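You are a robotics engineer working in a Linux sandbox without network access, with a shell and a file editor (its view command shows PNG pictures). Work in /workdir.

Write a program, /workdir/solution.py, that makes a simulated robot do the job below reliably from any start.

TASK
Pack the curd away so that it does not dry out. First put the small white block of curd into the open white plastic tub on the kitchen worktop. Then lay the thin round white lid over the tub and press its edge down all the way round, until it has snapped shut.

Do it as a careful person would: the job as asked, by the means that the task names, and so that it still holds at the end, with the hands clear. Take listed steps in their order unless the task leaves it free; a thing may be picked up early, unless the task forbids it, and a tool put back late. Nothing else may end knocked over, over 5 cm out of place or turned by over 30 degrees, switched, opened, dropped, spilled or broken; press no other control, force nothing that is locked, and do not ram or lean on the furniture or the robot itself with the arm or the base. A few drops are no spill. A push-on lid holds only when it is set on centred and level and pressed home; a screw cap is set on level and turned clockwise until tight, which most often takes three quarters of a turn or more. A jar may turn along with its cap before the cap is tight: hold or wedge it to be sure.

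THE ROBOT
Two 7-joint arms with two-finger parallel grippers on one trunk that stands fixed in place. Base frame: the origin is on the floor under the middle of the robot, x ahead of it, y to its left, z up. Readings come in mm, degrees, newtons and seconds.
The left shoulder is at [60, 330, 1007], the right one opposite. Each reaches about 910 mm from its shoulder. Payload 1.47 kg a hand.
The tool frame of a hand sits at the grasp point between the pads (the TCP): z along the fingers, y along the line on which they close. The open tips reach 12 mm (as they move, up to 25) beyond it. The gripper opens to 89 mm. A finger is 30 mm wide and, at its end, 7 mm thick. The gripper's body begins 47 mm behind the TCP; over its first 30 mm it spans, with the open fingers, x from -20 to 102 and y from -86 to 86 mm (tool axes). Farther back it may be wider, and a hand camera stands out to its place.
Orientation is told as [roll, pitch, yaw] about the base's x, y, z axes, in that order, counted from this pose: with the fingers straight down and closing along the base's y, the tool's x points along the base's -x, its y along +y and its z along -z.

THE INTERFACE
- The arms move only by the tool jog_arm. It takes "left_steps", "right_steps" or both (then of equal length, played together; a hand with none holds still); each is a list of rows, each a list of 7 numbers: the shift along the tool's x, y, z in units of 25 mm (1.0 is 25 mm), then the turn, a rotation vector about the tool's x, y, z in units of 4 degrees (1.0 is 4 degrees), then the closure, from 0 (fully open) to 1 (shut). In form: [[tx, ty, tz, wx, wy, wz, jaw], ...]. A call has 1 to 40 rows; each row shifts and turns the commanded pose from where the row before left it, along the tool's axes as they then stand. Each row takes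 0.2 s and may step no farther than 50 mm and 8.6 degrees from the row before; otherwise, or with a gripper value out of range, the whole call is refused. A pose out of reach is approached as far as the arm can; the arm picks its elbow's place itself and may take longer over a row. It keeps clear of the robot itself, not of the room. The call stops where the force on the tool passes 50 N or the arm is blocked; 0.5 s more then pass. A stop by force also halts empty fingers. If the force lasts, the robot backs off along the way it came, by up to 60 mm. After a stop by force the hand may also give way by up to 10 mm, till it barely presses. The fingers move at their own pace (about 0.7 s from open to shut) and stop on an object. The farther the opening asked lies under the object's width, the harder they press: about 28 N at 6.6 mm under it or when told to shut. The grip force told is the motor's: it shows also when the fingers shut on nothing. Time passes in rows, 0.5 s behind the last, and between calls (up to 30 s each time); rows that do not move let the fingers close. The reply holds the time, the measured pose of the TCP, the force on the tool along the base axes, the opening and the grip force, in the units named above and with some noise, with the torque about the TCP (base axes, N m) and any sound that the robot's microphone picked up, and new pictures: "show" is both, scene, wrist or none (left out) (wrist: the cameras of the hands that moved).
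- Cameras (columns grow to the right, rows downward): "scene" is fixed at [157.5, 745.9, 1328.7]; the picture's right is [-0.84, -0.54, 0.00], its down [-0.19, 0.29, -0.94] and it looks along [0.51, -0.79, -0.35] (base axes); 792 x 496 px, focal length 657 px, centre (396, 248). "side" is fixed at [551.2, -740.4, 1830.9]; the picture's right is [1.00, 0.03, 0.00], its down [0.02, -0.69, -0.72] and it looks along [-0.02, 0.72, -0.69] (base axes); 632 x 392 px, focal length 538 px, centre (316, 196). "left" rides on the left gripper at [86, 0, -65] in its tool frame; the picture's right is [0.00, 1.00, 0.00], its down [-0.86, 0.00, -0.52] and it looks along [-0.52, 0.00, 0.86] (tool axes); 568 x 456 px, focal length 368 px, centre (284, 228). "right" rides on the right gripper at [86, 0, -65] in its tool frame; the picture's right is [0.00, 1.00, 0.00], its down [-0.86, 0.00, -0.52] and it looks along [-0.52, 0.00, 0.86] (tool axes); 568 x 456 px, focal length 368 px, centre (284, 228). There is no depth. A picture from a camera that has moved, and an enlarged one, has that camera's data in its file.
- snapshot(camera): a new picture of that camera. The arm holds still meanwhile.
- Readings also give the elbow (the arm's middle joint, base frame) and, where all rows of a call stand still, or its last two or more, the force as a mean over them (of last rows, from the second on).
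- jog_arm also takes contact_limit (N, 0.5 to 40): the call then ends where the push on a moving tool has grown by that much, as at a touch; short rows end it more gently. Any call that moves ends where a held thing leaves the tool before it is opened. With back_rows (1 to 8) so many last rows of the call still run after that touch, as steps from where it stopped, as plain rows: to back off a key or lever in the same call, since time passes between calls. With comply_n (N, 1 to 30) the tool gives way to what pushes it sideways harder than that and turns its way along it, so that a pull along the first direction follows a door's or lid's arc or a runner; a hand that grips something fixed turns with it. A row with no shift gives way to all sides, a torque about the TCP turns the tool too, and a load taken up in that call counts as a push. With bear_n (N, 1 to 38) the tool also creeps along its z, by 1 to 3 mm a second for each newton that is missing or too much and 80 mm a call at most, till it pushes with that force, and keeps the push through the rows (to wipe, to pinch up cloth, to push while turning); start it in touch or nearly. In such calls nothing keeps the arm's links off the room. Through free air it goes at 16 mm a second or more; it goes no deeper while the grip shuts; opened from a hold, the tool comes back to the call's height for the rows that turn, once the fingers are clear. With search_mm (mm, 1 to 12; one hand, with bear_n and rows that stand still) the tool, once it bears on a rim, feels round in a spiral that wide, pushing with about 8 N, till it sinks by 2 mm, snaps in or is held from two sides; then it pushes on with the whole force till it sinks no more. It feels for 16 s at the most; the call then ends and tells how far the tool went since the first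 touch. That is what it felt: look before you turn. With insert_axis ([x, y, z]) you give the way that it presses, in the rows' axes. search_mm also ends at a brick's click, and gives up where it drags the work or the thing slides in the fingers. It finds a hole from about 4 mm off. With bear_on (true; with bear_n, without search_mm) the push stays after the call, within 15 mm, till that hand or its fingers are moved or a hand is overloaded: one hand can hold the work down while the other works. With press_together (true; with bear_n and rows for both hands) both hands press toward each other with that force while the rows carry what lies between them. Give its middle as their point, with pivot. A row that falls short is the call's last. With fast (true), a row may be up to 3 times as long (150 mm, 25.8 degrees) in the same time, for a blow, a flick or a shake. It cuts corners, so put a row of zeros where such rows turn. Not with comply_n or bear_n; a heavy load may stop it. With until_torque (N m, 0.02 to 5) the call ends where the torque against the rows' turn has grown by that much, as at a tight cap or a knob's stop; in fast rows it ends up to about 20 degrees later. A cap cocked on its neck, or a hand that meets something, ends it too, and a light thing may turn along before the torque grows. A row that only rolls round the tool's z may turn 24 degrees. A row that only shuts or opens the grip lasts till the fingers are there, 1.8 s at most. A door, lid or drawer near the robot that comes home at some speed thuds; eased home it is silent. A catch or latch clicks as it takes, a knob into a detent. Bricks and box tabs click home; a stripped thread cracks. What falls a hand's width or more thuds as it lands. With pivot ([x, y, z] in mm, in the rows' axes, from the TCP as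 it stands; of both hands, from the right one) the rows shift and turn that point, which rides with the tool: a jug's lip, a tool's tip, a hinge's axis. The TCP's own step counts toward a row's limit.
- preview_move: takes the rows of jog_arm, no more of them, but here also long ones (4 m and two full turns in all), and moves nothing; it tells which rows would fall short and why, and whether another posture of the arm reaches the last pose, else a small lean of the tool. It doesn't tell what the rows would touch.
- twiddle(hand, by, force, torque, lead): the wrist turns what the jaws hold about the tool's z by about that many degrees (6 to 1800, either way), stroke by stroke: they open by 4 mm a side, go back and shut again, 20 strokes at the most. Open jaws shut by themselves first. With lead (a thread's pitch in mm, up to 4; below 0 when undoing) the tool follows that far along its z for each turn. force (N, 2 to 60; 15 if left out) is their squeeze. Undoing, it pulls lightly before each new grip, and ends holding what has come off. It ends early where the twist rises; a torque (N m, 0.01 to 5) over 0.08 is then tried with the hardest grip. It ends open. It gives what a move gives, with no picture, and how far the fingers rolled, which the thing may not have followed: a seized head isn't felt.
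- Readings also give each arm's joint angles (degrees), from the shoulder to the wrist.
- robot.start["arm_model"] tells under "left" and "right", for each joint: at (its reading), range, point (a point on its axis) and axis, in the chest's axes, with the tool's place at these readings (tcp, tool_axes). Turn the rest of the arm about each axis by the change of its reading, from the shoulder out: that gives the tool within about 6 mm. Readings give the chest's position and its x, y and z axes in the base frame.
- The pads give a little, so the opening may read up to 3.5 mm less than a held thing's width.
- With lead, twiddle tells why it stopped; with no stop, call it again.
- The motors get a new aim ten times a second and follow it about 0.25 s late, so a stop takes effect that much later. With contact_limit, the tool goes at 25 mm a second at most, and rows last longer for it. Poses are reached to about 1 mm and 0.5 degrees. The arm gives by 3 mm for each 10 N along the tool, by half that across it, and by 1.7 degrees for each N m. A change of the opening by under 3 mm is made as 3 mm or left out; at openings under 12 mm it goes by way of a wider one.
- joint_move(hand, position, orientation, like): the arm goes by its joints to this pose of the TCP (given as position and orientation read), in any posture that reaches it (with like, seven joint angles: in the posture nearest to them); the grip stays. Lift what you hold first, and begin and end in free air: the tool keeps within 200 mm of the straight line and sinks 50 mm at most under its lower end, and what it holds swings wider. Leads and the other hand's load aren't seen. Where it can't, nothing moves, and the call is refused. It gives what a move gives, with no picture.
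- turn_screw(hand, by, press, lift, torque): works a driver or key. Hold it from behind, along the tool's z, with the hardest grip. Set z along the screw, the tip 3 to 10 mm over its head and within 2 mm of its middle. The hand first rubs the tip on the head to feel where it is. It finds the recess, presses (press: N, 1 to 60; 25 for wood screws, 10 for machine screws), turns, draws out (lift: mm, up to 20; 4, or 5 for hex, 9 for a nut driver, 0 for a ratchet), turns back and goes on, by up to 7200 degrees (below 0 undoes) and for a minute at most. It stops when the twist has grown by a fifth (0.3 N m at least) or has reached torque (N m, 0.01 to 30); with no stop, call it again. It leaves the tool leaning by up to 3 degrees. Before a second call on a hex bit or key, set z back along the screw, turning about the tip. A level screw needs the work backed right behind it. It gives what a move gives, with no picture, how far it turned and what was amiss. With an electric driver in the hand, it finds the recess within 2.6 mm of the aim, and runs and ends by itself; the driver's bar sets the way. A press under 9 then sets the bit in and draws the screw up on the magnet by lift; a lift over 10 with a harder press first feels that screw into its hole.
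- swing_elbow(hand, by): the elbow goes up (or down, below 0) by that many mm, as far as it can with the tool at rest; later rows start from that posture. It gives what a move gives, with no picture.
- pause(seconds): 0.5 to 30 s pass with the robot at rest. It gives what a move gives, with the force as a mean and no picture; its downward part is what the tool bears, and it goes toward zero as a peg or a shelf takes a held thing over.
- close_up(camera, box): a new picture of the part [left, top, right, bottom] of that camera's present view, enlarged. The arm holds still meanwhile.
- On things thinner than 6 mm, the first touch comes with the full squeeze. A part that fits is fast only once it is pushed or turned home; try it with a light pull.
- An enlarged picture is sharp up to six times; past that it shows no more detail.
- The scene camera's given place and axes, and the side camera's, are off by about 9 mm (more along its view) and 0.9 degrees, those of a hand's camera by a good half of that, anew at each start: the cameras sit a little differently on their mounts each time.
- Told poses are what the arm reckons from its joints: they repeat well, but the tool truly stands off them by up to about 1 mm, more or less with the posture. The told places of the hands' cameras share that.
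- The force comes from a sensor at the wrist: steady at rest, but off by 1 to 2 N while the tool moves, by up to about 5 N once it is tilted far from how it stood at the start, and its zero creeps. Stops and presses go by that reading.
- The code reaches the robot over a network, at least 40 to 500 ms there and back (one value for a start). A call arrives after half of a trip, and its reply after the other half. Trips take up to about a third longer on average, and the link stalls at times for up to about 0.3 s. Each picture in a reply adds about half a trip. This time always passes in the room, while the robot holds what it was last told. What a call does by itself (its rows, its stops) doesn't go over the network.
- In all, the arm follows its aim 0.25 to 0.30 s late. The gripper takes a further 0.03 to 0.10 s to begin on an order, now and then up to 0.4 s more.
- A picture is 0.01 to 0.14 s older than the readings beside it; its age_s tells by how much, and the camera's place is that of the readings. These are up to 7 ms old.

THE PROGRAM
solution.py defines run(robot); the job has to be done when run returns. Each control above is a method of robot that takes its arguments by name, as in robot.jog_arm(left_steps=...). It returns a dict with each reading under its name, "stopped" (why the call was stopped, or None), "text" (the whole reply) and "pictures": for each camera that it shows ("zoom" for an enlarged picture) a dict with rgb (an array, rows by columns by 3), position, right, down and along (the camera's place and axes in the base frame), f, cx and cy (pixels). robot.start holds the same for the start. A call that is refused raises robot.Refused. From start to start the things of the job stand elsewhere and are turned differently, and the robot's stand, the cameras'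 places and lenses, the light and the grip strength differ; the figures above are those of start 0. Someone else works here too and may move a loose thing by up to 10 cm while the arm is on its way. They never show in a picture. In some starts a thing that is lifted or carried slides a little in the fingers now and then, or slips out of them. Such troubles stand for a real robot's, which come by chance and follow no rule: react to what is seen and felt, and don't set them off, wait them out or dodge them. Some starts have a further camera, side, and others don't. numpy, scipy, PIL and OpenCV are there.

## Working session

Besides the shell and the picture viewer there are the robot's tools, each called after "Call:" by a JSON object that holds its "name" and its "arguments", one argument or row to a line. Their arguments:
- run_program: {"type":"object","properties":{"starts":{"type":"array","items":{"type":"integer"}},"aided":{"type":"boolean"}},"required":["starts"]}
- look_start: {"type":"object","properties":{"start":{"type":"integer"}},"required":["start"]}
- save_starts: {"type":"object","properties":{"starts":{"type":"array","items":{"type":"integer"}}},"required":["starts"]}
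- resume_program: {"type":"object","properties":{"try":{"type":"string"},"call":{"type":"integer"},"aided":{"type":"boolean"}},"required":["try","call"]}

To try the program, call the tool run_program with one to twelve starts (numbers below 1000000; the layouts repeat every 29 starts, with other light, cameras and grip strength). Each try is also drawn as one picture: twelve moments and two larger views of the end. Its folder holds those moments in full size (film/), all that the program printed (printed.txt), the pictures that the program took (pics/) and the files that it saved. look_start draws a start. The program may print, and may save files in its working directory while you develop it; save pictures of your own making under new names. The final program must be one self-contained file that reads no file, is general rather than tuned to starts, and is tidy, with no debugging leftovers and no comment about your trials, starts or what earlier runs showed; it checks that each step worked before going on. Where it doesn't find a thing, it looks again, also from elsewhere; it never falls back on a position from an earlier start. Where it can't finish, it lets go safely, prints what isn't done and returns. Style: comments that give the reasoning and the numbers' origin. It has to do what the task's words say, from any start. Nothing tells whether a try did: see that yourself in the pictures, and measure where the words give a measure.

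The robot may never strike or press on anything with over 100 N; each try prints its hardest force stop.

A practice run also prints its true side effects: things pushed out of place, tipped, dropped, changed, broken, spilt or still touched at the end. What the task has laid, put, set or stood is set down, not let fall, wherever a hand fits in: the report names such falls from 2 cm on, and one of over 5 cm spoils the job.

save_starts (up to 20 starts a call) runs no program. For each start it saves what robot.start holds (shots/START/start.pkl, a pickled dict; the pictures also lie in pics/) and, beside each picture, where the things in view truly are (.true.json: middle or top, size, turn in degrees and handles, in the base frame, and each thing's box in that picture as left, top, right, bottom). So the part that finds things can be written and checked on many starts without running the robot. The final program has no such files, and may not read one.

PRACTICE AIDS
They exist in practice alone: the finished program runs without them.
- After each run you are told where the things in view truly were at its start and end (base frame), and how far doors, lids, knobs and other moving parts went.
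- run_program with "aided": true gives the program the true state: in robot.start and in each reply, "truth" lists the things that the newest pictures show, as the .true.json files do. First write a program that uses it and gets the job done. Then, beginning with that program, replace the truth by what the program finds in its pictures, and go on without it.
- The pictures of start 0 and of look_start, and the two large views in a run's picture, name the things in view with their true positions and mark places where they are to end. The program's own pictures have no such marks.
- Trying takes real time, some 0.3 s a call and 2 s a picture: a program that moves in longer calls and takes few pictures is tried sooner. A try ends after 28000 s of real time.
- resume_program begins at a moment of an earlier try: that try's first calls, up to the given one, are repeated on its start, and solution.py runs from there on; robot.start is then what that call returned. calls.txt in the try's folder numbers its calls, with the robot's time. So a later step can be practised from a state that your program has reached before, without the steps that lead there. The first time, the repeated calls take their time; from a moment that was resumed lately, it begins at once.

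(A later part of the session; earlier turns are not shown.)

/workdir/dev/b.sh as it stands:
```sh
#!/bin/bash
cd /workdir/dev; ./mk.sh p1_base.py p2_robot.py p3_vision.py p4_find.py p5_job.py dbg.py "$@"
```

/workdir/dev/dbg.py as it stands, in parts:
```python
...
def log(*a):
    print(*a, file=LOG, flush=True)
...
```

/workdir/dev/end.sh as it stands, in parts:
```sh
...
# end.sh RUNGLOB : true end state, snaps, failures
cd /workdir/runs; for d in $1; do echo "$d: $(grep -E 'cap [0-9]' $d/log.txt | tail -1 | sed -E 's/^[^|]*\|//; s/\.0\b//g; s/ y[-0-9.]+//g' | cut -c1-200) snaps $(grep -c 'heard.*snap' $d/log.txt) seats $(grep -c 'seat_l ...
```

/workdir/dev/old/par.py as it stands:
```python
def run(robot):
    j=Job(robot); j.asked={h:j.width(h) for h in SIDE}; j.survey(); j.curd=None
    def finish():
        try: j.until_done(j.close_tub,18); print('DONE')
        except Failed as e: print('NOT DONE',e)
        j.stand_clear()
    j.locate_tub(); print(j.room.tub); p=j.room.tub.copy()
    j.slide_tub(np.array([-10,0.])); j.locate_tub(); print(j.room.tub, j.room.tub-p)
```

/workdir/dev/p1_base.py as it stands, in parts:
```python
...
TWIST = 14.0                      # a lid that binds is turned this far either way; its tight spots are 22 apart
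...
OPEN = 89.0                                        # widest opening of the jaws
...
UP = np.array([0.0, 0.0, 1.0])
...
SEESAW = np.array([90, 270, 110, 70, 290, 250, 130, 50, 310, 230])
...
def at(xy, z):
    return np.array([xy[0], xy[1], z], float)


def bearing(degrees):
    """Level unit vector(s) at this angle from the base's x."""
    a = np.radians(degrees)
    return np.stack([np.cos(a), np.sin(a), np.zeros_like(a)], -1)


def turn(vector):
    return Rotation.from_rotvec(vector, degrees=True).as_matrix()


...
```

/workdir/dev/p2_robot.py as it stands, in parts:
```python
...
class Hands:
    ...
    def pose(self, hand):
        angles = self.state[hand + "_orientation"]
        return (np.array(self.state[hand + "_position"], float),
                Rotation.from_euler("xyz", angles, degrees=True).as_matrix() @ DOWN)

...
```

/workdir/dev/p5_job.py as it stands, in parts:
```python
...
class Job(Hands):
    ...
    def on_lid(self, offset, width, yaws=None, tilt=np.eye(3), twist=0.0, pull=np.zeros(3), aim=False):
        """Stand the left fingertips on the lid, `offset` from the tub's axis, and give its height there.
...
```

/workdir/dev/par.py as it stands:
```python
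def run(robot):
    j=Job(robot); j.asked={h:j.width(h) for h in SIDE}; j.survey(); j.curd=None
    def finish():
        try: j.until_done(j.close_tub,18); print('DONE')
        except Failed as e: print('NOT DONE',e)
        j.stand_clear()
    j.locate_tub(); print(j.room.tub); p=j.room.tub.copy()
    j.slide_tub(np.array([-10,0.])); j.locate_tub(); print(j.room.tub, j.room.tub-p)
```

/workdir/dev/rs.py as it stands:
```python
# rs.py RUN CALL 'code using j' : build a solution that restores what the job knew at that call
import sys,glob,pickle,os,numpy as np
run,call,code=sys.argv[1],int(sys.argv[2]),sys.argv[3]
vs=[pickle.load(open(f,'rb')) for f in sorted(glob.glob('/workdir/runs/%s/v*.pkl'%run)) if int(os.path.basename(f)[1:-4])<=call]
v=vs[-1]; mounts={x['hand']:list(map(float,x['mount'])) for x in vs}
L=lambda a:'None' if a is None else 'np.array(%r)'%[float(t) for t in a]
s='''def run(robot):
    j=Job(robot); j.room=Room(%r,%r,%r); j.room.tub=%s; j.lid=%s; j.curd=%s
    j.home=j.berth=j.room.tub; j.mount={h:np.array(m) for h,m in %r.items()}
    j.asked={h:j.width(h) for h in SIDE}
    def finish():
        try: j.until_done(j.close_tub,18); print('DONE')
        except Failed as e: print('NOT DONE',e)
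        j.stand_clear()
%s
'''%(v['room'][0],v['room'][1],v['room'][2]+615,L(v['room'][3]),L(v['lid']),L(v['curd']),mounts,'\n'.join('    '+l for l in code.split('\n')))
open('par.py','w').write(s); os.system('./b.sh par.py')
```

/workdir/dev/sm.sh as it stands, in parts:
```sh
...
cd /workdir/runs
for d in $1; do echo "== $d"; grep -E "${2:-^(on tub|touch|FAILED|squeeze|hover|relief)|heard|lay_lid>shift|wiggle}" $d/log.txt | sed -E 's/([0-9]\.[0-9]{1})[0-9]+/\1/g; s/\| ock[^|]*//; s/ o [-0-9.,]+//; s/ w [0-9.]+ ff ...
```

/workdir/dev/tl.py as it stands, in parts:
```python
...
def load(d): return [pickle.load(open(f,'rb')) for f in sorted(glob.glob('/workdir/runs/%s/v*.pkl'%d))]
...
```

Call:
{"name": "run_program", "arguments": {
  "starts": [3015,1022,1025,1006,1024,1020],
  "aided": true
}}

```text
start 3015: the program ran to its end; ended at 528 s after 254 calls; force stops 0; side effects: none; picture: runs/079_start3015/film.png
truly, at the start (base frame, mm): curd block middle [742.0, 340.0, 850.0], turned -165.0 degrees; cream tub middle [664.0, 207.0, 891.0], turned -168.0 degrees; honey jar lid middle [610.0, 587.0, 936.0], turned -120.0 degrees
truly, at the end (base frame, mm): curd block middle [683.0, 197.0, 854.0], turned -141.0 degrees; cream tub middle [657.0, 199.0, 891.0], turned -166.0 degrees; honey jar lid middle [610.0, 587.0, 936.0], turned -120.0 degrees
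truly, parts that move: far kitchen drawer slides from 0 (shut) to 343 (open) mm: 0 at the start, 0 to 0 on the way, 0 at the end; stereo tuning knob turns from 0 (shut) to 270 (open) degrees: 0 at the start, 0 to 0 on the way, 0 at the end; stereo volume knob turns from 0 (shut) to 240 (open) degrees: 0 at the start, 0 to 0 on the way, 0 at the end; far cassette flap turns from 0 (shut) to 38 (open) degrees: -0 at the start, -0 to -0 on the way, -0 at the end; stereo power knob turns from 0 (shut) to 70 (open) degrees: 0 at the start, 0 to 0 on the way, 0 at the end; near cassette flap turns from 0 (shut) to 38 (open) degrees: -0 at the start, -0 to -0 on the way, -0 at the end; middle kitchen drawer slides from 0 (shut) to 343 (open) mm: 0 at the start, 0 to 0 on the way, 0 at the end; near kitchen drawer slides from 0 (shut) to 343 (open) mm: 0 at the start, 0 to 0 on the way, 0 at the end
The curd is in the tub; the lid has snapped shut and is pressed down all the way round.

start 1022: the program ran to its end; ended at 365 s after 164 calls; force stops 0; side effects: none; picture: runs/079_start1022/film.png
truly, at the start (base frame, mm): curd block middle [662.0, 349.0, 850.0], turned -4.0 degrees; cream tub middle [612.0, 57.0, 891.0], turned 46.0 degrees
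truly, at the end (base frame, mm): curd block middle [610.0, 47.0, 854.0], turned 11.0 degrees; cream tub middle [616.0, 55.0, 891.0], turned 46.0 degrees; cream tub cap middle [616.0, 55.0, 951.0], turned -179.0 degrees
truly, parts that move: far kitchen drawer slides from 0 (shut) to 343 (open) mm: 0 at the start, 0 to 0 on the way, 0 at the end; stereo tuning knob turns from 0 (shut) to 270 (open) degrees: 0 at the start, 0 to 0 on the way, 0 at the end; stereo volume knob turns from 0 (shut) to 240 (open) degrees: 0 at the start, 0 to 0 on the way, 0 at the end; far cassette flap turns from 0 (shut) to 38 (open) degrees: -0 at the start, -0 to -0 on the way, -0 at the end; stereo power knob turns from 0 (shut) to 70 (open) degrees: 0 at the start, 0 to 0 on the way, 0 at the end; near cassette flap turns from 0 (shut) to 38 (open) degrees: -0 at the start, -0 to -0 on the way, -0 at the end; middle kitchen drawer slides from 0 (shut) to 343 (open) mm: 0 at the start, 0 to 0 on the way, 0 at the end; near kitchen drawer slides from 0 (shut) to 343 (open) mm: 0 at the start, 0 to 0 on the way, 0 at the end
The curd is in the tub; the lid has snapped shut and is pressed down all the way round.

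start 1025: the program ran to its end; ended at 328 s after 175 calls; force stops 0; side effects: none; picture: runs/079_start1025/film.png
truly, at the start (base frame, mm): curd block middle [734.0, 174.0, 850.0], turned -174.0 degrees; cream tub middle [747.0, -57.0, 891.0], turned 102.0 degrees
truly, at the end (base frame, mm): curd block middle [777.0, -63.0, 854.0], turned 168.0 degrees; cream tub middle [750.0, -57.0, 891.0], turned 103.0 degrees
truly, parts that move: stereo tuning knob turns from 0 (shut) to 270 (open) degrees: 0 at the start, 0 to 0 on the way, 0 at the end; far cassette flap turns from 0 (shut) to 38 (open) degrees: -0 at the start, -0 to -0 on the way, -0 at the end; stereo volume knob turns from 0 (shut) to 240 (open) degrees: 0 at the start, 0 to 0 on the way, 0 at the end; stereo power knob turns from 0 (shut) to 70 (open) degrees: 0 at the start, 0 to 0 on the way, 0 at the end; near cassette flap turns from 0 (shut) to 38 (open) degrees: -0 at the start, -0 to -0 on the way, -0 at the end; far kitchen drawer slides from 0 (shut) to 343 (open) mm: 0 at the start, 0 to 0 on the way, 0 at the end; middle kitchen drawer slides from 0 (shut) to 343 (open) mm: 0 at the start, 0 to 0 on the way, 0 at the end
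The curd is in the tub; the lid has snapped shut and is pressed down all the way round.

start 1006: the program ran to its end; ended at 490 s after 229 calls; force stops 0; side effects: none; picture: runs/079_start1006/film.png
truly, at the start (base frame, mm): curd block middle [707.0, 321.0, 850.0], turned 149.0 degrees; cream tub middle [821.0, 145.0, 891.0], turned -117.0 degrees
truly, at the end (base frame, mm): curd block middle [790.0, 145.0, 854.0], turned -127.0 degrees; cream tub middle [805.0, 145.0, 891.0], turned -119.0 degrees
truly, parts that move: far kitchen drawer slides from 0 (shut) to 343 (open) mm: 0 at the start, 0 to 0 on the way, 0 at the end; stereo tuning knob turns from 0 (shut) to 270 (open) degrees: 0 at the start, 0 to 0 on the way, 0 at the end; stereo volume knob turns from 0 (shut) to 240 (open) degrees: 0 at the start, 0 to 0 on the way, 0 at the end; far cassette flap turns from 0 (shut) to 38 (open) degrees: -0 at the start, -0 to -0 on the way, -0 at the end; stereo power knob turns from 0 (shut) to 70 (open) degrees: 0 at the start, 0 to 0 on the way, 0 at the end; near cassette flap turns from 0 (shut) to 38 (open) degrees: -0 at the start, -0 to -0 on the way, -0 at the end; middle kitchen drawer slides from 0 (shut) to 343 (open) mm: 0 at the start, 0 to 0 on the way, 0 at the end; near kitchen drawer slides from 0 (shut) to 343 (open) mm: 0 at the start, 0 to 0 on the way, 0 at the end
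Trying again: the tub stands where the lid cannot be brought.
The curd is in the tub; the lid has snapped shut and is pressed down all the way round.

start 1024: the program ran to its end; ended at 1140 s after 596 calls; force stops 0; side effects: none; picture: runs/079_start1024/film.png
truly, at the start (base frame, mm): curd block middle [791.0, 43.0, 850.0], turned -168.0 degrees; cream tub middle [603.0, 77.0, 891.0], turned 9.0 degrees; cream tub cap middle [630.0, -150.0, 835.0], turned 180.0 degrees
truly, at the end (base frame, mm): curd block middle [567.0, 93.0, 853.0], turned 76.0 degrees; cream tub middle [591.0, 90.0, 891.0], turned -19.0 degrees; cream tub cap middle [591.0, 90.0, 952.0], turned 164.0 degrees
truly, parts that move: stereo tuning knob turns from 0 (shut) to 270 (open) degrees: 0 at the start, 0 to 0 on the way, 0 at the end; far kitchen drawer slides from 0 (shut) to 343 (open) mm: 0 at the start, 0 to 0 on the way, 0 at the end; stereo volume knob turns from 0 (shut) to 240 (open) degrees: 0 at the start, 0 to 0 on the way, 0 at the end; stereo power knob turns from 0 (shut) to 70 (open) degrees: 0 at the start, 0 to 0 on the way, 0 at the end; far cassette flap turns from 0 (shut) to 38 (open) degrees: -0 at the start, -0 to -0 on the way, -0 at the end; near cassette flap turns from 0 (shut) to 38 (open) degrees: -0 at the start, -0 to -0 on the way, -0 at the end; middle kitchen drawer slides from 0 (shut) to 343 (open) mm: 0 at the start, 0 to 0 on the way, 0 at the end
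Trying again: the curd is no longer where it was.
Trying again: what the left hand held slipped out.
Trying again: what the left hand held slipped out.
Trying again: what the left hand held slipped out.
Trying again: what the left hand held slipped out.
The curd is in the tub; the lid has snapped shut and is pressed down all the way round.

start 1020: the program ran to its end; ended at 332 s after 190 calls; force stops 0; side effects: none; picture: runs/079_start1020/film.png
truly, at the start (base frame, mm): curd block middle [820.0, 85.0, 850.0], turned -23.0 degrees; cream tub middle [575.0, 26.0, 891.0], turned 180.0 degrees; honey jar lid middle [610.0, 504.0, 936.0], turned -120.0 degrees; honey jar middle [610.0, 504.0, 883.0], turned -120.0 degrees; low crate middle [635.0, 594.0, 915.0], turned -90.0 degrees
truly, at the end (base frame, mm): curd block middle [603.0, 6.0, 854.0], turned 100.0 degrees; cream tub middle [580.0, 20.0, 891.0], turned 179.0 degrees; honey jar lid middle [610.0, 504.0, 936.0], turned -120.0 degrees; cream tub cap middle [580.0, 21.0, 952.0], turned -180.0 degrees; honey jar middle [610.0, 504.0, 883.0], turned -120.0 degrees; low crate middle [635.0, 594.0, 915.0], turned -90.0 degrees
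truly, parts that move: stereo tuning knob turns from 0 (shut) to 270 (open) degrees: 0 at the start, 0 to 0 on the way, 0 at the end; far kitchen drawer slides from 0 (shut) to 343 (open) mm: 0 at the start, 0 to 0 on the way, 0 at the end; stereo volume knob turns from 0 (shut) to 240 (open) degrees: 0 at the start, 0 to 0 on the way, 0 at the end; stereo power knob turns from 0 (shut) to 70 (open) degrees: 0 at the start, 0 to 0 on the way, 0 at the end; far cassette flap turns from 0 (shut) to 38 (open) degrees: -0 at the start, -0 to -0 on the way, -0 at the end; near cassette flap turns from 0 (shut) to 38 (open) degrees: -0 at the start, -0 to -0 on the way, -0 at the end; middle kitchen drawer slides from 0 (shut) to 343 (open) mm: 0 at the start, 0 to 0 on the way, 0 at the end
Trying again: the tub is no longer where it was.
The curd is in the tub; the lid has snapped shut and is pressed down all the way round.
```

```bash
cd /workdir; f=runs/079_start1024/log.txt; grep -nE "^(FAILED|squeeze|relief|astray|on tub|lid felt|watch)|heard|slide_tub>shift|draw_tub|make_way" $f | cut -c1-200 | sed 's/| cap.*//' | head -120
```

```text
39:relief 0.010658282786607742 False [-0.00686412 -0.06646022]
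51:FAILED the curd is no longer where it was
59:relief 0.010443668812513351 False [-0.05505391 -0.21459676]
74:squeeze 59.51206513428615 53.01206513428615 0.5
77:squeeze 59.51206513428615 50.01206513428615 1.0
80:squeeze 59.51206513428615 47.76206513428615 1.9666666666666668
85:FAILED what the left hand held slipped out
90:relief 0.009263591840863228 False [-0.21454974 -0.12146795]
108:squeeze 54.27144681893526 47.77144681893526 1.3333333333333333
111:squeeze 54.27144681893526 46.02144681893526 2.3333333333333335
115:   >> ['heard: thud', 'stopped in row 5 (left hand): the held thing left the tool; the commanded pose is now the measured one']
116:FAILED what the left hand held slipped out
121:relief 0.009441490285098553 False [-4.76411789 -1.23188116]
140:113 slide_tub>shift>line l t200 p 573.4,-13.2,952.8 o -0.3,-7.7,170.0 F 0.1,0.0,0.9 w 0.0 ff 22.6  | ock 717.0,114.0,855.0 t83 y60.0 | tub 582.0,34.0,891.0 t0 y12.0 
141:114 slide_tub>shift>line l t201 p 574.6,-3.6,953.3 o -0.3,-7.6,170.0 F 0.7,-0.3,0.4 w 0.0 ff 22.9  | ock 717.0,114.0,855.0 t83 y60.0 | tub 582.0,34.0,891.0 t0 y12.0 
142:115 slide_tub>shift>line l t203 p 574.8,-3.5,1013.3 o -0.3,-7.6,169.9 F 0.4,-0.3,0.1 w 0.0 ff 22.5  | ock 717.0,114.0,855.0 t83 y60.0 | tub 582.0,34.0,891.0 t0 y12.0 
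150:relief 0.009955616667866707 False [-21.48338595 -42.90044717]
174:squeeze 65.77498135047415 59.27498135047415 0.10000000000000002
177:squeeze 65.77498135047415 55.67498135047415 0.5666666666666668
180:squeeze 65.77498135047415 52.77498135047415 1.8333333333333333
184:FAILED what the left hand held slipped out
190:relief 0.009551582857966423 False [-21.42380922 -42.92147735]
206:squeeze 60.24719962567127 53.74719962567127 1.3999999999999997
209:squeeze 60.24719962567127 52.09719962567127 2.2
213:FAILED what the left hand held slipped out
219:relief 0.00977796595543623 False [-21.44334375 -42.87202265]
235:squeeze 58.96556860326331 52.46556860326331 0.7666666666666666
238:squeeze 58.96556860326331 49.865568603263306 1.7
241:squeeze 58.96556860326331 48.6655686032633 2.2333333333333334
262:relief 0.06982988864183426 False [-21.47934386 -43.00336601]
266:on tub [0.923345   7.19899524] 0.2916666666666667 1.0182156663559356 False
267:astray [-21.47934386 -43.00336601] [0. 0.]
275:238 slide_tub>shift>line l t413 p 616.5,126.5,953.8 o 0.1,-7.9,153.3 F 0.3,-0.2,0.4 w 0.0 ff 19.7  | ock 579.0,72.0,853.0 t176 y105.0 | tub 601.0,80.0,891.0 t0 y10.0 
276:239 slide_tub>shift>line l t414 p 611.8,118.0,953.8 o -0.4,-7.9,153.5 F 0.8,0.1,0.4 w 0.0 ff 19.5  | ock 579.0,72.0,853.0 t176 y105.0 | tub 601.0,80.0,891.0 t0 y10.0 
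277:240 slide_tub>shift>line l t416 p 612.0,117.8,1013.9 o -0.4,-7.9,153.5 F 0.2,0.6,0.2 w 0.0 ff 19.1  | ock 579.0,72.0,853.0 t176 y105.0 | tub 601.0,80.0,891.0 t0 y10.0 
288:on tub [-11.66955894   6.16991018] 0.18333333333333332 1.0095493707242946 False
289:astray [-2.68275341  3.53046513] [0. 0.]
303:lid felt True -0.04388694589397346
329:watch [ 1.90558029 -0.73204276] 0.9416666666666667 0.9946348404055753 tub [18.8880061   5.56400853] 0.35833333333333334
333:watch [-1.5301993  -1.20351289] 0.9166666666666666 0.9789106972015239 tub [ 56.25180162 104.53763238] 0.2916666666666667
343:on tub [-5.14512039 -0.22062428] 1.0 0.9954182895391432 True
348:astray [-6.06592096  2.13860597] [0. 0.]
394:on tub [-5.15519204  6.28344886] 1.0 0.9941961792795294 True
399:astray [-9.79270715  7.38045218] [0. 0.]
445:on tub [-6.98518394  5.18874172] 1.0 0.9936503423601064 True
450:astray [-14.86866652  11.83539445] [0. 0.]
496:on tub [-4.01543513  6.31523775] 1.0 0.9941649505338468 True
501:astray [-17.45622801  17.92747598] [0. 0.]
507:414 draw_tub>rub>line l t757 p 604.8,79.1,973.5 o -0.2,-0.1,155.9 F -0.8,0.9,5.3 w 88.9 ff 1.4  | ock 573.0,83.0,853.0 t176 y81.0 | tub 597.0,82.0,891.0 t0 y-15.0 
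512:on tub [ 11.75802965 -14.87808364] 0.9916666666666667 0.9966394042072986 True
516:on tub [ 11.68413663 -15.00663236] 1.0 0.9973445813684626 True
521:astray [-4.65318814  3.3805893 ] [0. 0.]
567:on tub [-4.37883078  3.69704908] 1.0 0.9926758092698054 True
572:astray [-8.43945692  7.27954136] [0. 0.]
618:on tub [-2.87545174  5.40231663] 1.0 0.99244412796514 True
623:astray [-9.99196607 12.7136413 ] [0. 0.]
669:on tub [-7.39464662  3.60397687] 1.0 0.9826854348710348 True
674:astray [-15.31069169  14.93861886] [0. 0.]
682:   >> ['heard: snap']
741:on tub [ 1.9051846  -1.14466531] 1.0 0.982267082273461 True
746:astray [-10.35258259  11.7266414 ] [0. 0.]
```

```bash
cd /workdir; for s in 3015 1006 1020; do echo == $s; f=runs/079_start$s/log.txt; grep -nE "^(FAILED|squeeze|relief|astray)|heard|slide_tub>shift|draw_tub|make_way" $f | cut -c1-220 | sed 's/| cap.*//; s/| ock[^|]*//' | head -50; done
```

```text
== 3015
39:relief 0.013139629736542702 False [ 0.05215239 -0.07955977]
55:squeeze 56.14183403719067 49.64183403719067 0.9666666666666667
58:squeeze 56.14183403719067 47.34183403719067 1.7333333333333334
61:squeeze 56.14183403719067 46.191834037190674 2.3666666666666667
82:relief 0.11235705018043518 False [ 0.05738018 -0.15040515]
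85:astray [ 0.05738018 -0.15040515] [0. 0.]
142:astray [-3.99536122 -0.00931837] [0. 0.]
197:astray [-6.50648463 -6.34980869] [0. 0.]
248:astray [-11.69855141  -5.36243304] [0. 0.]
265:   >> ['heard: snap']
335:astray [-5.63883642 -7.34951803] [0. 0.]
== 1006
41:relief 0.010295658372342587 False [-0.15609551  0.0659256 ]
54:squeeze 56.215744188711824 49.715744188711824 1.3333333333333333
57:squeeze 56.215744188711824 47.965744188711824 2.2666666666666666
80:relief 0.09668496251106262 False [0.13731007 1.24423271]
83:astray [0.13731007 1.24423271] [0. 0.]
91:67 slide_tub>shift>line l t127 p 754.6,139.5,954.7 o -0.1,-24.3,-41.4 F 0.3,-0.1,0.6 w 0.0 ff 18.5  | tub 802.0,145.0,891.0 t0 y-117.0 
92:68 slide_tub>shift>line l t129 p 764.7,140.1,954.6 o 0.0,-24.3,-41.4 F -0.5,-0.8,0.2 w 0.0 ff 18.5  | tub 802.0,146.0,891.0 t0 y-117.0 
93:69 slide_tub>shift>line l t130 p 765.3,140.0,1014.8 o 0.0,-24.2,-41.4 F -0.5,-0.7,0.2 w 0.0 ff 18.8  | tub 802.0,146.0,891.0 t0 y-117.0 
104:astray [-19.32816715   0.84938171] [-19.32816715   0.84938171]
142:FAILED the tub stands where the lid cannot be brought
169:astray [-22.35791318  -0.12240104] [-19.32816715   0.84938171]
225:astray [-19.23712165  -0.21715253] [-19.32816715   0.84938171]
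242:   >> ['heard: snap']
314:astray [-15.19257247  -0.63294121] [-19.32816715   0.84938171]
== 1020
39:relief 0.012515106238424778 False [ 0.100724   -0.04555708]
53:squeeze 64.62983774578258 58.12983774578258 0.4666666666666666
56:squeeze 64.62983774578258 55.079837745782584 1.5666666666666667
59:squeeze 64.62983774578258 53.679837745782585 1.6000000000000003
62:squeeze 64.62983774578258 52.329837745782584 2.0
71:FAILED the tub is no longer where it was
78:relief 0.012154636904597282 False [ 40.37544592 -63.5340841 ]
95:relief 0.10126914083957672 False [ 40.30359166 -64.58932637]
98:astray [ 40.30359166 -64.58932637] [0. 0.]
167:astray [ 38.61589799 -65.21661829] [0. 0.]
173:133 draw_tub>rub>line l t215 p 588.4,17.8,971.4 o 0.1,8.3,146.7 F 0.5,-2.1,5.9 w 89.1 ff 0.3  | tub 576.0,23.0,891.0 t0 y179.0 
175:   >> ['heard: snap']
192:astray [ 1.57539644 -4.55336288] [0. 0.]
255:astray [ 6.93746328 -5.41410384] [0. 0.]
```

```bash
cd /workdir; f=runs/079_start1024/log.txt; sed -n '343,400p;445,500p' $f | grep -E "rub|^touch|^on tub|^foot|pause|touch_down>line" | sed 's/| ock[^|]*//; s/seat_lid>//' | cut -c1-215
```

```text
on tub [-5.14512039 -0.22062428] 1.0 0.9954182895391432 True
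foot [598.1821371   79.97079457] 0.3333333333333333 lid [596.38722944  81.22527848]
294 on_lid>touch_down>line l t518 p 587.9,84.7,988.0 o 0.1,-7.8,155.4 F 0.2,0.0,0.8 w 19.8 ff 0.0 STOP | tub 595.0,80.0,891.0 t0 y11.0 | cap 596.0,80.0,956.0 t4 y180.0
touch [0. 0.] 961.1647049481744
299 on_lid>touch_down>line l t529 p 657.0,75.1,985.0 o 0.3,7.9,156.9 F 0.1,-0.4,1.8 w 19.8 ff 0.0 STOP | tub 595.0,80.0,891.0 t0 y11.0 | cap 597.0,80.0,956.0 t4 y180.0
touch [48.  0.] 958.1647049481744
304 on_lid>touch_down>line l t538 p 587.5,132.0,989.1 o 0.0,-8.1,159.8 F 0.5,0.3,1.6 w 19.8 ff 0.2 STOP | tub 595.0,80.0,891.0 t0 y11.0 | cap 597.0,80.0,957.0 t1 y180.0
touch [2.93915232e-15 4.80000000e+01] 962.2647049481744
309 on_lid>touch_down>line l t549 p 539.2,84.0,989.0 o 0.1,-8.2,152.9 F 0.3,0.5,0.9 w 19.8 ff 0.1 STOP | tub 595.0,80.0,891.0 t0 y11.0 | cap 596.0,80.0,957.0 t0 y180.0
touch [-4.80000000e+01  5.87830464e-15] 962.1647049481744
314 on_lid>touch_down>line l t558 p 608.1,26.0,985.4 o -0.2,8.2,151.0 F -0.4,-1.2,1.8 w 19.8 ff 0.1 STOP | tub 596.0,80.0,891.0 t0 y11.0 | cap 596.0,80.0,956.0 t4 y-180.0
touch [-8.81745695e-15 -4.80000000e+01] 958.5647049481744
320 on_lid>touch_down>line l t572 p 598.9,78.4,972.9 o 2.6,-0.1,47.0 F -0.5,0.0,1.4 w 88.9 ff 0.5 STOP | tub 595.0,80.0,891.0 t0 y11.0 | cap 596.0,80.0,956.0 t3 y-180.0
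touch [ 0.36704965 -0.33952093] 960.9025022155463
321 rub>line l t573 p 598.4,78.8,973.1 o 2.5,-0.1,47.0 F -0.3,-1.1,1.9 w 88.9 ff 0.9  | tub 595.0,81.0,891.0 t0 y11.0 | cap 596.0,80.0,956.0 t3 y-180.0
322 rub>line l t575 p 597.4,80.6,972.7 o 2.8,0.0,61.3 F 0.4,0.3,2.4 w 88.9 ff 0.7  | tub 594.0,80.0,891.0 t0 y14.0 | cap 594.0,80.0,955.0 t3 y-177.0
323 rub>line l t577 p 595.5,81.0,973.0 o 2.5,-0.2,32.9 F 0.4,-0.6,1.1 w 88.5 ff 0.4  | tub 595.0,87.0,891.0 t0 y-3.0 | cap 596.0,86.0,956.0 t3 y166.0
324 rub>line l t579 p 594.9,81.8,973.0 o 2.5,-0.2,46.9 F 0.4,0.3,1.1 w 88.5 ff 0.2  | tub 592.0,86.0,891.0 t0 y3.0 | cap 593.0,85.0,956.0 t3 y172.0
on tub [-5.15519204  6.28344886] 1.0 0.9941961792795294 True
foot [594.45535091  85.21264078] 0.3333333333333333 lid [593.02694506  86.25424343]
on tub [-6.98518394  5.18874172] 1.0 0.9936503423601064 True
foot [589.37939154  89.66758305] 0.3333333333333333 lid [587.47016697  90.40138251]
374 on_lid>touch_down>line l t678 p 578.8,94.3,987.6 o -0.1,-7.7,155.7 F -0.1,0.0,1.7 w 19.8 ff 0.0 STOP | tub 586.0,90.0,891.0 t0 y-1.0 | cap 587.0,89.0,955.0 t3 y168.0
touch [0. 0.] 960.7647049481744
379 on_lid>touch_down>line l t688 p 648.2,84.9,985.6 o -0.1,7.9,157.4 F -0.2,-0.5,1.6 w 19.8 ff 0.1 STOP | tub 586.0,90.0,891.0 t0 y-1.0 | cap 587.0,89.0,955.0 t4 y168.0
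touch [48.  0.] 958.7647049481744
384 on_lid>touch_down>line l t698 p 578.3,142.0,989.2 o 0.0,-8.1,160.1 F -0.3,0.0,1.3 w 19.8 ff 0.1 STOP | tub 586.0,90.0,891.0 t0 y-1.0 | cap 587.0,89.0,956.0 t1 y168.0
touch [2.93915232e-15 4.80000000e+01] 962.3647049481744
389 on_lid>touch_down>line l t706 p 531.0,95.0,989.0 o 0.1,-7.9,153.4 F -0.5,0.1,1.0 w 19.8 ff 0.0 STOP | tub 587.0,90.0,891.0 t0 y-1.0 | cap 588.0,89.0,956.0 t1 y168.0
touch [-4.80000000e+01  5.87830464e-15] 962.1647049481744
394 on_lid>touch_down>line l t716 p 579.5,47.3,985.2 o -0.1,-8.2,151.5 F 0.0,0.0,0.8 w 19.8 ff 0.1 STOP | tub 587.0,90.0,891.0 t0 y-1.0 | cap 588.0,89.0,956.0 t4 y168.0
touch [-8.81745695e-15 -4.80000000e+01] 958.3647049481744
400 on_lid>touch_down>line l t730 p 590.3,88.8,972.9 o 2.5,0.0,40.3 F 0.5,0.0,1.7 w 88.9 ff 0.2 STOP | tub 587.0,90.0,891.0 t0 y-1.0 | cap 588.0,89.0,956.0 t3 y168.0
touch [ 0.32382415 -0.38096959] 960.9025022155463
401 rub>line l t731 p 589.2,89.8,973.1 o 2.4,0.0,40.3 F -0.1,-1.1,2.6 w 88.9 ff 0.6  | tub 587.0,90.0,891.0 t0 y-1.0 | cap 588.0,89.0,956.0 t2 y168.0
402 rub>line l t733 p 589.5,90.7,972.6 o 2.7,0.0,54.6 F 0.5,-0.5,2.4 w 88.9 ff 0.5  | tub 585.0,90.0,891.0 t0 y2.0 | cap 586.0,89.0,955.0 t3 y172.0
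403 rub>line l t735 p 587.5,91.6,973.0 o 2.6,-0.1,26.2 F -0.2,-0.4,2.6 w 88.9 ff 0.7  | tub 587.0,96.0,891.0 t0 y-15.0 | cap 588.0,94.0,955.0 t3 y154.0
404 rub>line l t737 p 586.3,92.2,972.9 o 2.4,-0.1,40.2 F 0.1,-0.2,3.0 w 88.9 ff 0.2  | tub 584.0,96.0,891.0 t0 y-9.0 | cap 585.0,95.0,956.0 t2 y160.0
on tub [-4.01543513  6.31523775] 1.0 0.9941649505338468 True
foot [586.79183005  95.75966458] 0.3333333333333333 lid [585.36395641  95.9828208 ]
```

```bash
cd /workdir; f=runs/079_start1020/log.txt; sed -n '160,192p' $f | sed 's/| ock[^|]*//; s/seat_lid>//' | cut -c1-215; python3 - <<'E'
import pickle,glob
for f in sorted(glob.glob('/workdir/runs/079_start1020/v*.pkl'))[14:22:3]:
    v=pickle.load(open(f,'rb')); print(f[-8:],v['room'],v['lid'],v['curd'])
E
```

```text
     q 27.6,6.1,6.2,94.9,-0.7,47.9,0.6 dq 6.2
126 lid_on_tub>look>picture l t197 p 582.7,-16.0,1131.8 o 0.3,31.1,146.7 F -1.1,0.8,0.0 w 88.8 ff 0.0  | tub 612.0,-39.0,891.0 t0 y179.0 | cap 612.0,-39.0,952.0 t0 y179.0
on tub [-3.53276295 -0.80328341] 0.9916666666666667 0.9854437335935725 True
127 lid_on_tub>look>transfer l t199 p 487.9,44.4,1050.7 o 0.6,67.2,146.8 F -2.0,1.9,-0.3 w 88.8 ff 0.2  | tub 612.0,-39.0,891.0 t0 y179.0 | cap 612.0,-39.0,952.0 t0 y179.0
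     q 33.8,-11.9,-0.3,155.3,-0.7,-30.5,0.6 dq 0.7
128 lid_on_tub>look>picture l t199 p 487.9,44.4,1050.7 o 0.6,67.2,146.8 F -2.0,1.9,-0.3 w 88.8 ff 0.2  | tub 612.0,-39.0,891.0 t0 y179.0 | cap 612.0,-39.0,952.0 t0 y179.0
foot [614.03316922 -38.88659647] 0.325 lid [612.35255171 -38.85236144]
astray [ 38.61589799 -65.21661829] [0. 0.]
129 __enter__>on_lid>transfer l t202 p 624.7,-46.6,1040.8 o 0.2,8.2,146.2 F 0.0,-0.3,-0.1 w 88.8 ff 0.0  | tub 612.0,-39.0,891.0 t0 y179.0 | cap 612.0,-39.0,952.0 t0 y179.0
     q 33.5,38.9,0.2,52.0,0.1,80.9,-0.1 dq 0.3
130 touch_down>move>line l t204 p 624.7,-45.3,984.2 o -0.3,7.7,146.2 F -0.2,0.0,-0.1 w 88.8 ff 0.0  | tub 612.0,-39.0,891.0 t0 y179.0 | cap 612.0,-39.0,952.0 t0 y179.0
132 on_lid>touch_down>line l t209 p 625.6,-45.5,971.9 o 0.1,7.9,146.8 F -0.3,0.1,0.5 w 88.8 ff 0.3 STOP | tub 612.0,-39.0,891.0 t0 y179.0 | cap 612.0,-39.0,952.0 t0 y179.0
touch [0. 0.] 957.9203459211195
133 draw_tub>rub>line l t215 p 588.4,17.8,971.4 o 0.1,8.3,146.7 F 0.5,-2.1,5.9 w 89.1 ff 0.3  | tub 576.0,23.0,891.0 t0 y179.0 | cap 576.0,24.0,952.0 t0 y180.0
134 on_lid>shift>line l t216 p 588.3,19.5,1011.9 o 0.1,8.1,146.7 F -0.1,0.0,0.0 w 88.8 ff 0.0  | tub 575.0,24.0,891.0 t0 y179.0 | cap 575.0,24.0,952.0 t0 y180.0
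   >> ['heard: snap']
135 lid_on_tub>look>transfer l t217 p 580.6,-17.1,1131.4 o 0.1,30.9,146.5 F -0.7,0.5,-0.1 w 88.8 ff 0.1  | tub 575.0,24.0,891.0 t0 y179.0 | cap 575.0,24.0,952.0 t0 y180.0
     q 32.0,6.0,1.9,94.9,-0.3,48.3,0.4 dq 1.9
136 lid_on_tub>look>picture l t217 p 580.6,-17.1,1131.4 o 0.1,30.9,146.5 F -0.7,0.5,-0.1 w 88.8 ff 0.1  | tub 575.0,24.0,891.0 t0 y179.0 | cap 575.0,24.0,952.0 t0 y180.0
on tub [-38.16420578  62.92864705] 0.8833333333333333 0.9882042782937309 True
137 lid_on_tub>look>transfer l t218 p 541.4,44.5,1132.0 o 0.1,31.3,149.4 F -1.0,0.6,-0.2 w 88.8 ff 0.1  | tub 575.0,24.0,891.0 t0 y179.0 | cap 575.0,24.0,952.0 t0 y180.0
     q 30.1,-7.2,0.6,110.1,0.2,45.8,-0.1 dq 0.6
138 lid_on_tub>look>picture l t218 p 541.4,44.5,1132.0 o 0.1,31.3,149.4 F -1.0,0.6,-0.2 w 88.8 ff 0.1  | tub 575.0,24.0,891.0 t0 y179.0 | cap 575.0,24.0,952.0 t0 y180.0
on tub [-38.27326651  64.08161122] 1.0 0.9862923699203088 True
139 lid_on_tub>look>transfer l t221 p 446.8,101.1,1050.8 o -0.4,67.1,149.0 F -1.8,1.9,-0.1 w 88.8 ff 0.1  | tub 575.0,24.0,891.0 t0 y179.0 | cap 575.0,24.0,952.0 t0 y180.0
     q 31.2,-26.7,-0.1,167.3,1.1,-27.7,-1.0 dq 1.1
140 lid_on_tub>look>picture l t221 p 446.8,101.1,1050.8 o -0.4,67.1,149.0 F -1.8,1.9,-0.1 w 88.8 ff 0.1  | tub 575.0,24.0,891.0 t0 y179.0 | cap 575.0,24.0,952.0 t0 y180.0
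foot [628.49924583  -7.07239217] 0.0 lid [575.7599027   25.19501475]
141 lid_on_tub>look>transfer l t224 p 564.6,175.1,1050.6 o -0.2,67.2,94.1 F -1.1,1.1,-0.4 w 88.8 ff 0.0  | tub 575.0,24.0,891.0 t0 y179.0 | cap 575.0,24.0,952.0 t0 y180.0
     q -8.3,7.9,1.3,112.9,68.8,80.6,-119.7 dq 0.8
142 lid_on_tub>look>picture l t224 p 564.6,175.1,1050.6 o -0.2,67.2,94.1 F -1.1,1.1,-0.4 w 88.8 ff 0.0  | tub 575.0,24.0,891.0 t0 y179.0 | cap 575.0,24.0,952.0 t0 y180.0
foot [576.99266767  21.77665894] 0.325 lid [575.7599027   25.19501475]
astray [ 1.57539644 -4.55336288] [0. 0.]
v059.pkl (524.25, 384.0, -515.5, array([575.51799523,  26.28446474])) [ 630.38885689 -201.43212184] [820.02407007  85.50331948]
v066.pkl (524.25, 384.0, -515.5, array([615.79271715, -37.20406228])) [ 630.38885689 -201.43212184] [820.02407007  85.50331948]
v077.pkl (524.25, 384.0, -515.5, array([615.72086289, -38.25930455])) [ 630.38885689 -201.43212184] None
```

```bash
cd /workdir; cat > /tmp/s.py <<'E'
import glob,re,numpy as np,collections
C=collections.Counter()
for f in sorted(glob.glob('runs/06[0-9]*/log.txt')+glob.glob('runs/07*/log.txt')):
    L=open(f).read().split('\n')
    rub=[l for l in L if re.match(r'\d+ (seat_lid>)?rub>line l',l)]
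    if not any('heard' in l and 'snap' in l for l in L): continue
    n=len(rub)//4; C[n]+=1
    if n>=2:
        out=[]
        for k in range(n):
            seg=rub[4*k:4*k+4]
            rel=[]
            for l in seg:
                t=re.search(r'tub ([\d.-]+),([\d.-]+),[\d.]+ t\S+ y(\S+)',l); c=re.search(r'cap [\d.,-]+ t\S+ y(\S+)',l)
                if t and c: rel.append(int((float(c.group(1))-float(t.group(3)))%22.5))
            F=[float(re.search(r' F \S+,\S+,(\S+)',l).group(1)) for l in seg]
            out.append('%s F%.1f'%(rel,np.mean(F)))
        o=re.findall(r'ock ([\d.-]+),([\d.-]+),[\d.]+ t(\d+) \S+ \| tub ([\d.-]+),([\d.-]+)',seg[-1])
        print(f.split('/')[1],n,'curd off %.0f'%np.hypot(float(o[0][0])-float(o[0][3]),float(o[0][1])-float(o[0][4])) if o else '',' | '.join(out))
print(sorted(C.items()))
E
python3 /tmp/s.py
```

```text
060_start8 2 curd off 18 [0, 1, 20, 2] F1.7 | [2, 5, 14, 5] F1.5
062_start1001 2 curd off 16 [9, 16, 15, 16] F0.8 | [17, 7, 14, 1] F1.1
072_start2011 2 curd off 25 [15, 19, 13, 16] F1.7 | [17, 2, 14, 0] F1.9
072_start2012 3 curd off 11 [21, 21, 20, 21] F1.8 | [21, 3, 20, 2] F1.4 | [2, 7, 14, 5] F1.2
079_start1024 6 curd off 24 [11, 11, 11, 11] F1.6 | [11, 11, 11, 11] F2.4 | [11, 12, 11, 11] F2.6 | [11, 11, 12, 12] F2.5 | [12, 15, 13, 17] F1.9 | [17, 6, 14, 3] F1.6
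079_start3015 2 curd off 25 [8, 9, 4, 5] F1.4 | [5, 7, 14, 1] F1.6
[(0, 35), (1, 29), (2, 4), (3, 1), (6, 1)]
```

```bash
cd /workdir/dev; sed -n '340,350p' ../runs/079_start1024/log.txt | cut -c1-120
python3 rs.py 079_start1024 290 '
def seat(tl, F, seq):
    off=np.array([0.73,-0.68,0]); low=np.degrees(np.arctan2(off[1], off[0])); length=1.0
    tilt = turn(tl * bearing(low + 90))
    with j.on_lid(off / 2, OPEN, low + SEESAW, tilt, TWIST, -off):
        axis, (position, axes) = at(j.room.tub, 0), j.pose("left")
        log("zero", j.zero)
        for pull, angle in seq:
            spin = turn(UP * angle)
            goal = axis + spin @ (position - axis) - (length + pull) * bearing(low)
            j.rub("left", goal, spin @ axes, F, step=0.7)
j.room.tub=np.array([597.,80.5])
seat(1.0,1.4,((0.0, 0.0), (1.0, TWIST), (3.0, -TWIST), (4.0, 0.0)))
j.lid_on_tub()'
```

```text
286 lid_on_tub>look>transfer l t503 p 565.6,97.7,1132.4 o 0.1,31.2,155.3 F -0.3,-2.3,0.7 w 88.9 ff 0.0  | ock 574.0,71.0
     q 23.4,-7.8,1.2,110.6,0.4,45.9,-0.3 dq 1.3
287 lid_on_tub>look>picture l t503 p 565.6,97.7,1132.4 o 0.1,31.2,155.3 F -0.3,-2.3,0.7 w 88.9 ff 0.0  | ock 574.0,71.0,
on tub [-5.14512039 -0.22062428] 1.0 0.9954182895391432 True
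288 lid_on_tub>look>transfer l t506 p 460.8,144.1,1050.7 o 0.3,67.0,155.2 F -0.6,-5.0,1.1 w 88.9 ff 0.0  | ock 574.0,71.
     q 25.7,-28.8,-0.8,168.7,0.1,-26.9,-0.4 dq 0.8
289 lid_on_tub>look>picture l t506 p 460.8,144.1,1050.7 o 0.3,67.0,155.2 F -0.6,-5.0,1.1 w 88.9 ff 0.0  | ock 574.0,71.0
foot [598.1821371   79.97079457] 0.3333333333333333 lid [596.38722944  81.22527848]
astray [-6.06592096  2.13860597] [0. 0.]
290 __enter__>on_lid>grip l t509 p 460.6,144.0,1050.7 o 0.3,67.0,155.2 F -0.7,-4.7,1.1 w 19.8 ff 0.0  | ock 574.0,71.0,8
291 __enter__>on_lid>transfer l t512 p 587.6,84.6,1054.0 o 0.1,-8.1,154.9 F 0.7,0.4,0.9 w 19.8 ff 0.0  | ock 574.0,71.0,
```

Call:
{"name": "resume_program", "arguments": {
  "try": "079_start1024",
  "call": 290,
  "aided": true
}}

```text
start 1024: the program ran to its end; ended at 535 s after 14 calls; force stops 0; side effects: none; picture: runs/080_start1024/film.png
truly, at the start (base frame, mm): curd block middle [791.0, 43.0, 850.0], turned -168.0 degrees; cream tub middle [603.0, 77.0, 891.0], turned 9.0 degrees; cream tub cap middle [630.0, -150.0, 835.0], turned 180.0 degrees
truly, at the end (base frame, mm): curd block middle [568.0, 76.0, 853.0], turned 99.0 degrees; cream tub middle [590.0, 82.0, 891.0], turned 4.0 degrees; cream tub cap middle [593.0, 81.0, 955.0], turned 179.0 degrees; stereo tuning knob middle [777.0, 137.0, 1020.0], turned to 0.0 degrees (shut 0.0, open 270.0); stereo volume knob middle [777.0, 232.0, 1020.0], turned to 0.0 degrees (shut 0.0, open 240.0); far cassette flap middle [781.0, 167.0, 911.0], turned to -0.0 degrees (shut 0.0, open 38.0); honey jar lid middle [610.0, 452.0, 936.0], turned -120.0 degrees; stereo power knob middle [777.0, 327.0, 1020.0], turned to 0.0 degrees (shut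 0.0, open 70.0); honey jar middle [610.0, 452.0, 883.0], turned -120.0 degrees; near cassette flap middle [781.0, 297.0, 911.0], turned to -0.0 degrees (shut 0.0, open 38.0); middle kitchen drawer middle [707.0, 160.0, 725.0], slid to 0.0 (shut 0.0, open 343.0)
truly, parts that move: stereo tuning knob turns from 0 (shut) to 270 (open) degrees: 0 at the start, 0 to 0 on the way, 0 at the end; far kitchen drawer slides from 0 (shut) to 343 (open) mm: 0 at the start, 0 to 0 on the way, 0 at the end; stereo volume knob turns from 0 (shut) to 240 (open) degrees: 0 at the start, 0 to 0 on the way, 0 at the end; stereo power knob turns from 0 (shut) to 70 (open) degrees: 0 at the start, 0 to 0 on the way, 0 at the end; far cassette flap turns from 0 (shut) to 38 (open) degrees: -0 at the start, -0 to -0 on the way, -0 at the end; near cassette flap turns from 0 (shut) to 38 (open) degrees: -0 at the start, -0 to -0 on the way, -0 at the end; middle kitchen drawer slides from 0 (shut) to 343 (open) mm: 0 at the start, 0 to 0 on the way, 0 at the end
```

```bash
cd /workdir; f=$(ls -d runs/* | tail -1)/log.txt; grep -E "rub|^touch|^zero|^on tub|^foot|pause|touch_down|shift" $f | sed 's/| ock[^|]*//; s/seat_lid>//' | cut -c1-215
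```

```text
3 touch_down>move>line l t515 p 597.2,79.9,983.3 o 1.2,0.2,47.1 F 0.2,-0.5,0.6 w 88.5 ff 0.0  | tub 595.0,80.0,891.0 t0 y11.0 | cap 596.0,80.0,956.0 t4 y180.0
5 on_lid>touch_down>line l t520 p 597.4,79.6,974.1 o 1.2,0.2,47.1 F 0.2,-0.4,1.8 w 88.5 ff 0.3 STOP | tub 595.0,80.0,891.0 t0 y11.0 | cap 596.0,80.0,956.0 t1 y180.0
touch [ 0.365 -0.34 ] 962.0929013952535
zero {'left': np.float64(0.6073958627992846), 'right': 0.0}
6 seat>rub>line l t522 p 596.4,80.5,973.9 o 1.1,0.2,47.0 F 0.3,-1.2,2.5 w 88.9 ff 0.7  | tub 595.0,80.0,891.0 t0 y11.0 | cap 596.0,80.0,956.0 t1 y180.0
7 seat>rub>line l t523 p 595.7,81.5,974.0 o 0.9,-0.1,61.2 F 0.4,-0.2,1.2 w 88.5 ff 0.1  | tub 593.0,80.0,891.0 t0 y16.0 | cap 596.0,80.0,956.0 t1 y-171.0
8 seat>rub>line l t525 p 594.6,81.8,973.5 o 1.3,0.1,33.2 F 0.7,-0.6,2.9 w 88.9 ff 0.8  | tub 592.0,82.0,891.0 t0 y2.0 | cap 594.0,81.0,956.0 t2 y172.0
9 seat>rub>line l t527 p 593.4,83.0,973.6 o 1.5,0.2,46.8 F 0.4,-0.3,0.9 w 88.5 ff 0.4  | tub 590.0,82.0,891.0 t0 y4.0 | cap 593.0,81.0,956.0 t2 y179.0
10 on_lid>shift>line l t528 p 593.2,83.5,1018.2 o 1.4,0.2,46.8 F 0.7,-0.1,0.5 w 88.5 ff 0.0  | tub 590.0,82.0,891.0 t0 y4.0 | cap 593.0,81.0,955.0 t3 y179.0
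on tub [-4.12148392  1.63613087] 1.0 0.9930937875273208 True
foot [593.08090741  81.66640058] 0.3333333333333333 lid [592.87851608  82.13613087]
```

```bash
cd /workdir/dev; cat > /tmp/seat.txt <<'E'

def seat(tl, F, seq):
    off=np.array([0.73,-0.68,0]); low=np.degrees(np.arctan2(off[1], off[0])); length=1.0
    tilt = turn(tl * bearing(low + 90))
    with j.on_lid(off / 2, OPEN, low + SEESAW, tilt, TWIST, -off):
        axis, (position, axes) = at(j.room.tub, 0), j.pose("left")
        log("zero", j.zero)
        for pull, angle in seq:
            spin = turn(UP * angle)
            goal = axis + spin @ (position - axis) - (length + pull) * bearing(low)
            j.rub("left", goal, spin @ axes, F, step=0.7)
j.room.tub=np.array([597.,80.5])
E
python3 rs.py 079_start1024 290 "$(cat /tmp/seat.txt)
seat(2.5,0.5,((0.0, 0.0), (1.0, TWIST), (3.0, -TWIST), (4.0, 0.0)))"
```

```text
(no output)
```

Call:
{"name": "resume_program", "arguments": {
  "try": "079_start1024",
  "call": 290,
  "aided": true
}}

```text
start 1024: the program ran to its end; ended at 529 s after 10 calls; force stops 0; side effects: none; picture: runs/081_start1024/film.png
truly, at the start (base frame, mm): curd block middle [791.0, 43.0, 850.0], turned -168.0 degrees; cream tub middle [603.0, 77.0, 891.0], turned 9.0 degrees; cream tub cap middle [630.0, -150.0, 835.0], turned 180.0 degrees
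truly, at the end (base frame, mm): cream tub middle [595.0, 80.0, 891.0], turned 11.0 degrees; cream tub cap middle [595.0, 80.0, 952.0], turned 175.0 degrees; stereo tuning knob middle [777.0, 137.0, 1020.0], turned to 0.0 degrees (shut 0.0, open 270.0); far cassette flap middle [781.0, 167.0, 911.0], turned to -0.0 degrees (shut 0.0, open 38.0); stereo volume knob middle [777.0, 232.0, 1020.0], turned to 0.0 degrees (shut 0.0, open 240.0); near cassette flap middle [781.0, 297.0, 911.0], turned to -0.0 degrees (shut 0.0, open 38.0); stereo power knob middle [777.0, 327.0, 1020.0], turned to 0.0 degrees (shut 0.0, open 70.0); middle kitchen drawer middle [707.0, 160.0, 725.0], slid to 0.0 (shut 0.0, open 343.0); stereo middle [919.0, 232.0, 998.0], turned -90.0 degrees; honey jar lid middle [610.0, 452.0, 936.0], turned -120.0 degrees; honey jar middle [610.0, 452.0, 883.0], turned -120.0 degrees; glue bottle middle [880.0, 282.0, 1215.0], turned 180.0 degrees
truly, parts that move: stereo tuning knob turns from 0 (shut) to 270 (open) degrees: 0 at the start, 0 to 0 on the way, 0 at the end; stereo volume knob turns from 0 (shut) to 240 (open) degrees: 0 at the start, 0 to 0 on the way, 0 at the end; far cassette flap turns from 0 (shut) to 38 (open) degrees: -0 at the start, -0 to -0 on the way, -0 at the end; stereo power knob turns from 0 (shut) to 70 (open) degrees: 0 at the start, 0 to 0 on the way, 0 at the end; near cassette flap turns from 0 (shut) to 38 (open) degrees: -0 at the start, -0 to -0 on the way, -0 at the end; middle kitchen drawer slides from 0 (shut) to 343 (open) mm: 0 at the start, 0 to 0 on the way, 0 at the end; far kitchen drawer slides from 0 (shut) to 343 (open) mm: 0 at the start, 0 to 0 on the way, 0 at the end
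```

```bash
cd /workdir; f=$(ls -d runs/* | tail -1)/log.txt; grep -E "rub|^touch|^zero|^on tub|^foot|pause|touch_down|shift" $f | sed 's/| ock[^|]*//; s/seat_lid>//' | cut -c1-215
```

```text
3 touch_down>move>line l t515 p 597.5,79.8,982.8 o 2.4,0.0,47.2 F 0.2,0.1,0.7 w 88.5 ff 0.0  | tub 595.0,80.0,891.0 t0 y11.0 | cap 596.0,80.0,956.0 t4 y180.0
5 on_lid>touch_down>line l t520 p 596.7,80.4,973.8 o 2.6,0.1,46.9 F 0.4,0.6,1.8 w 88.5 ff 0.5 STOP | tub 595.0,80.0,891.0 t0 y11.0 | cap 596.0,80.0,956.0 t3 y180.0
touch [ 0.365 -0.34 ] 961.8025022155463
zero {'left': np.float64(0.7061544269931943), 'right': 0.0}
6 seat>rub>line l t522 p 595.9,80.7,974.0 o 2.5,0.1,46.9 F 0.6,0.0,1.2 w 88.5 ff 0.3  | tub 595.0,80.0,891.0 t0 y11.0 | cap 596.0,80.0,956.0 t3 y180.0
7 seat>rub>line l t523 p 595.4,82.2,973.9 o 2.6,0.1,61.0 F 0.3,0.0,0.8 w 88.5 ff 0.0  | tub 595.0,80.0,891.0 t0 y11.0 | cap 596.0,80.0,956.0 t3 y-179.0
8 seat>rub>line l t525 p 594.0,83.1,972.9 o 2.8,0.3,32.8 F 0.7,0.1,0.7 w 88.5 ff 0.0  | tub 595.0,80.0,891.0 t0 y11.0 | cap 595.0,80.0,952.0 t0 y175.0
9 seat>rub>line l t527 p 592.9,83.7,972.2 o 2.6,-0.2,47.0 F 0.5,0.6,0.7 w 88.5 ff 0.4  | tub 595.0,80.0,891.0 t0 y11.0 | cap 595.0,80.0,953.0 t0 y175.0
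10 on_lid>shift>line l t528 p 592.8,84.1,1017.6 o 2.6,-0.2,46.9 F 0.3,0.0,0.4 w 88.5 ff 0.1  | tub 595.0,80.0,891.0 t0 y11.0 | cap 595.0,80.0,952.0 t0 y175.0
```

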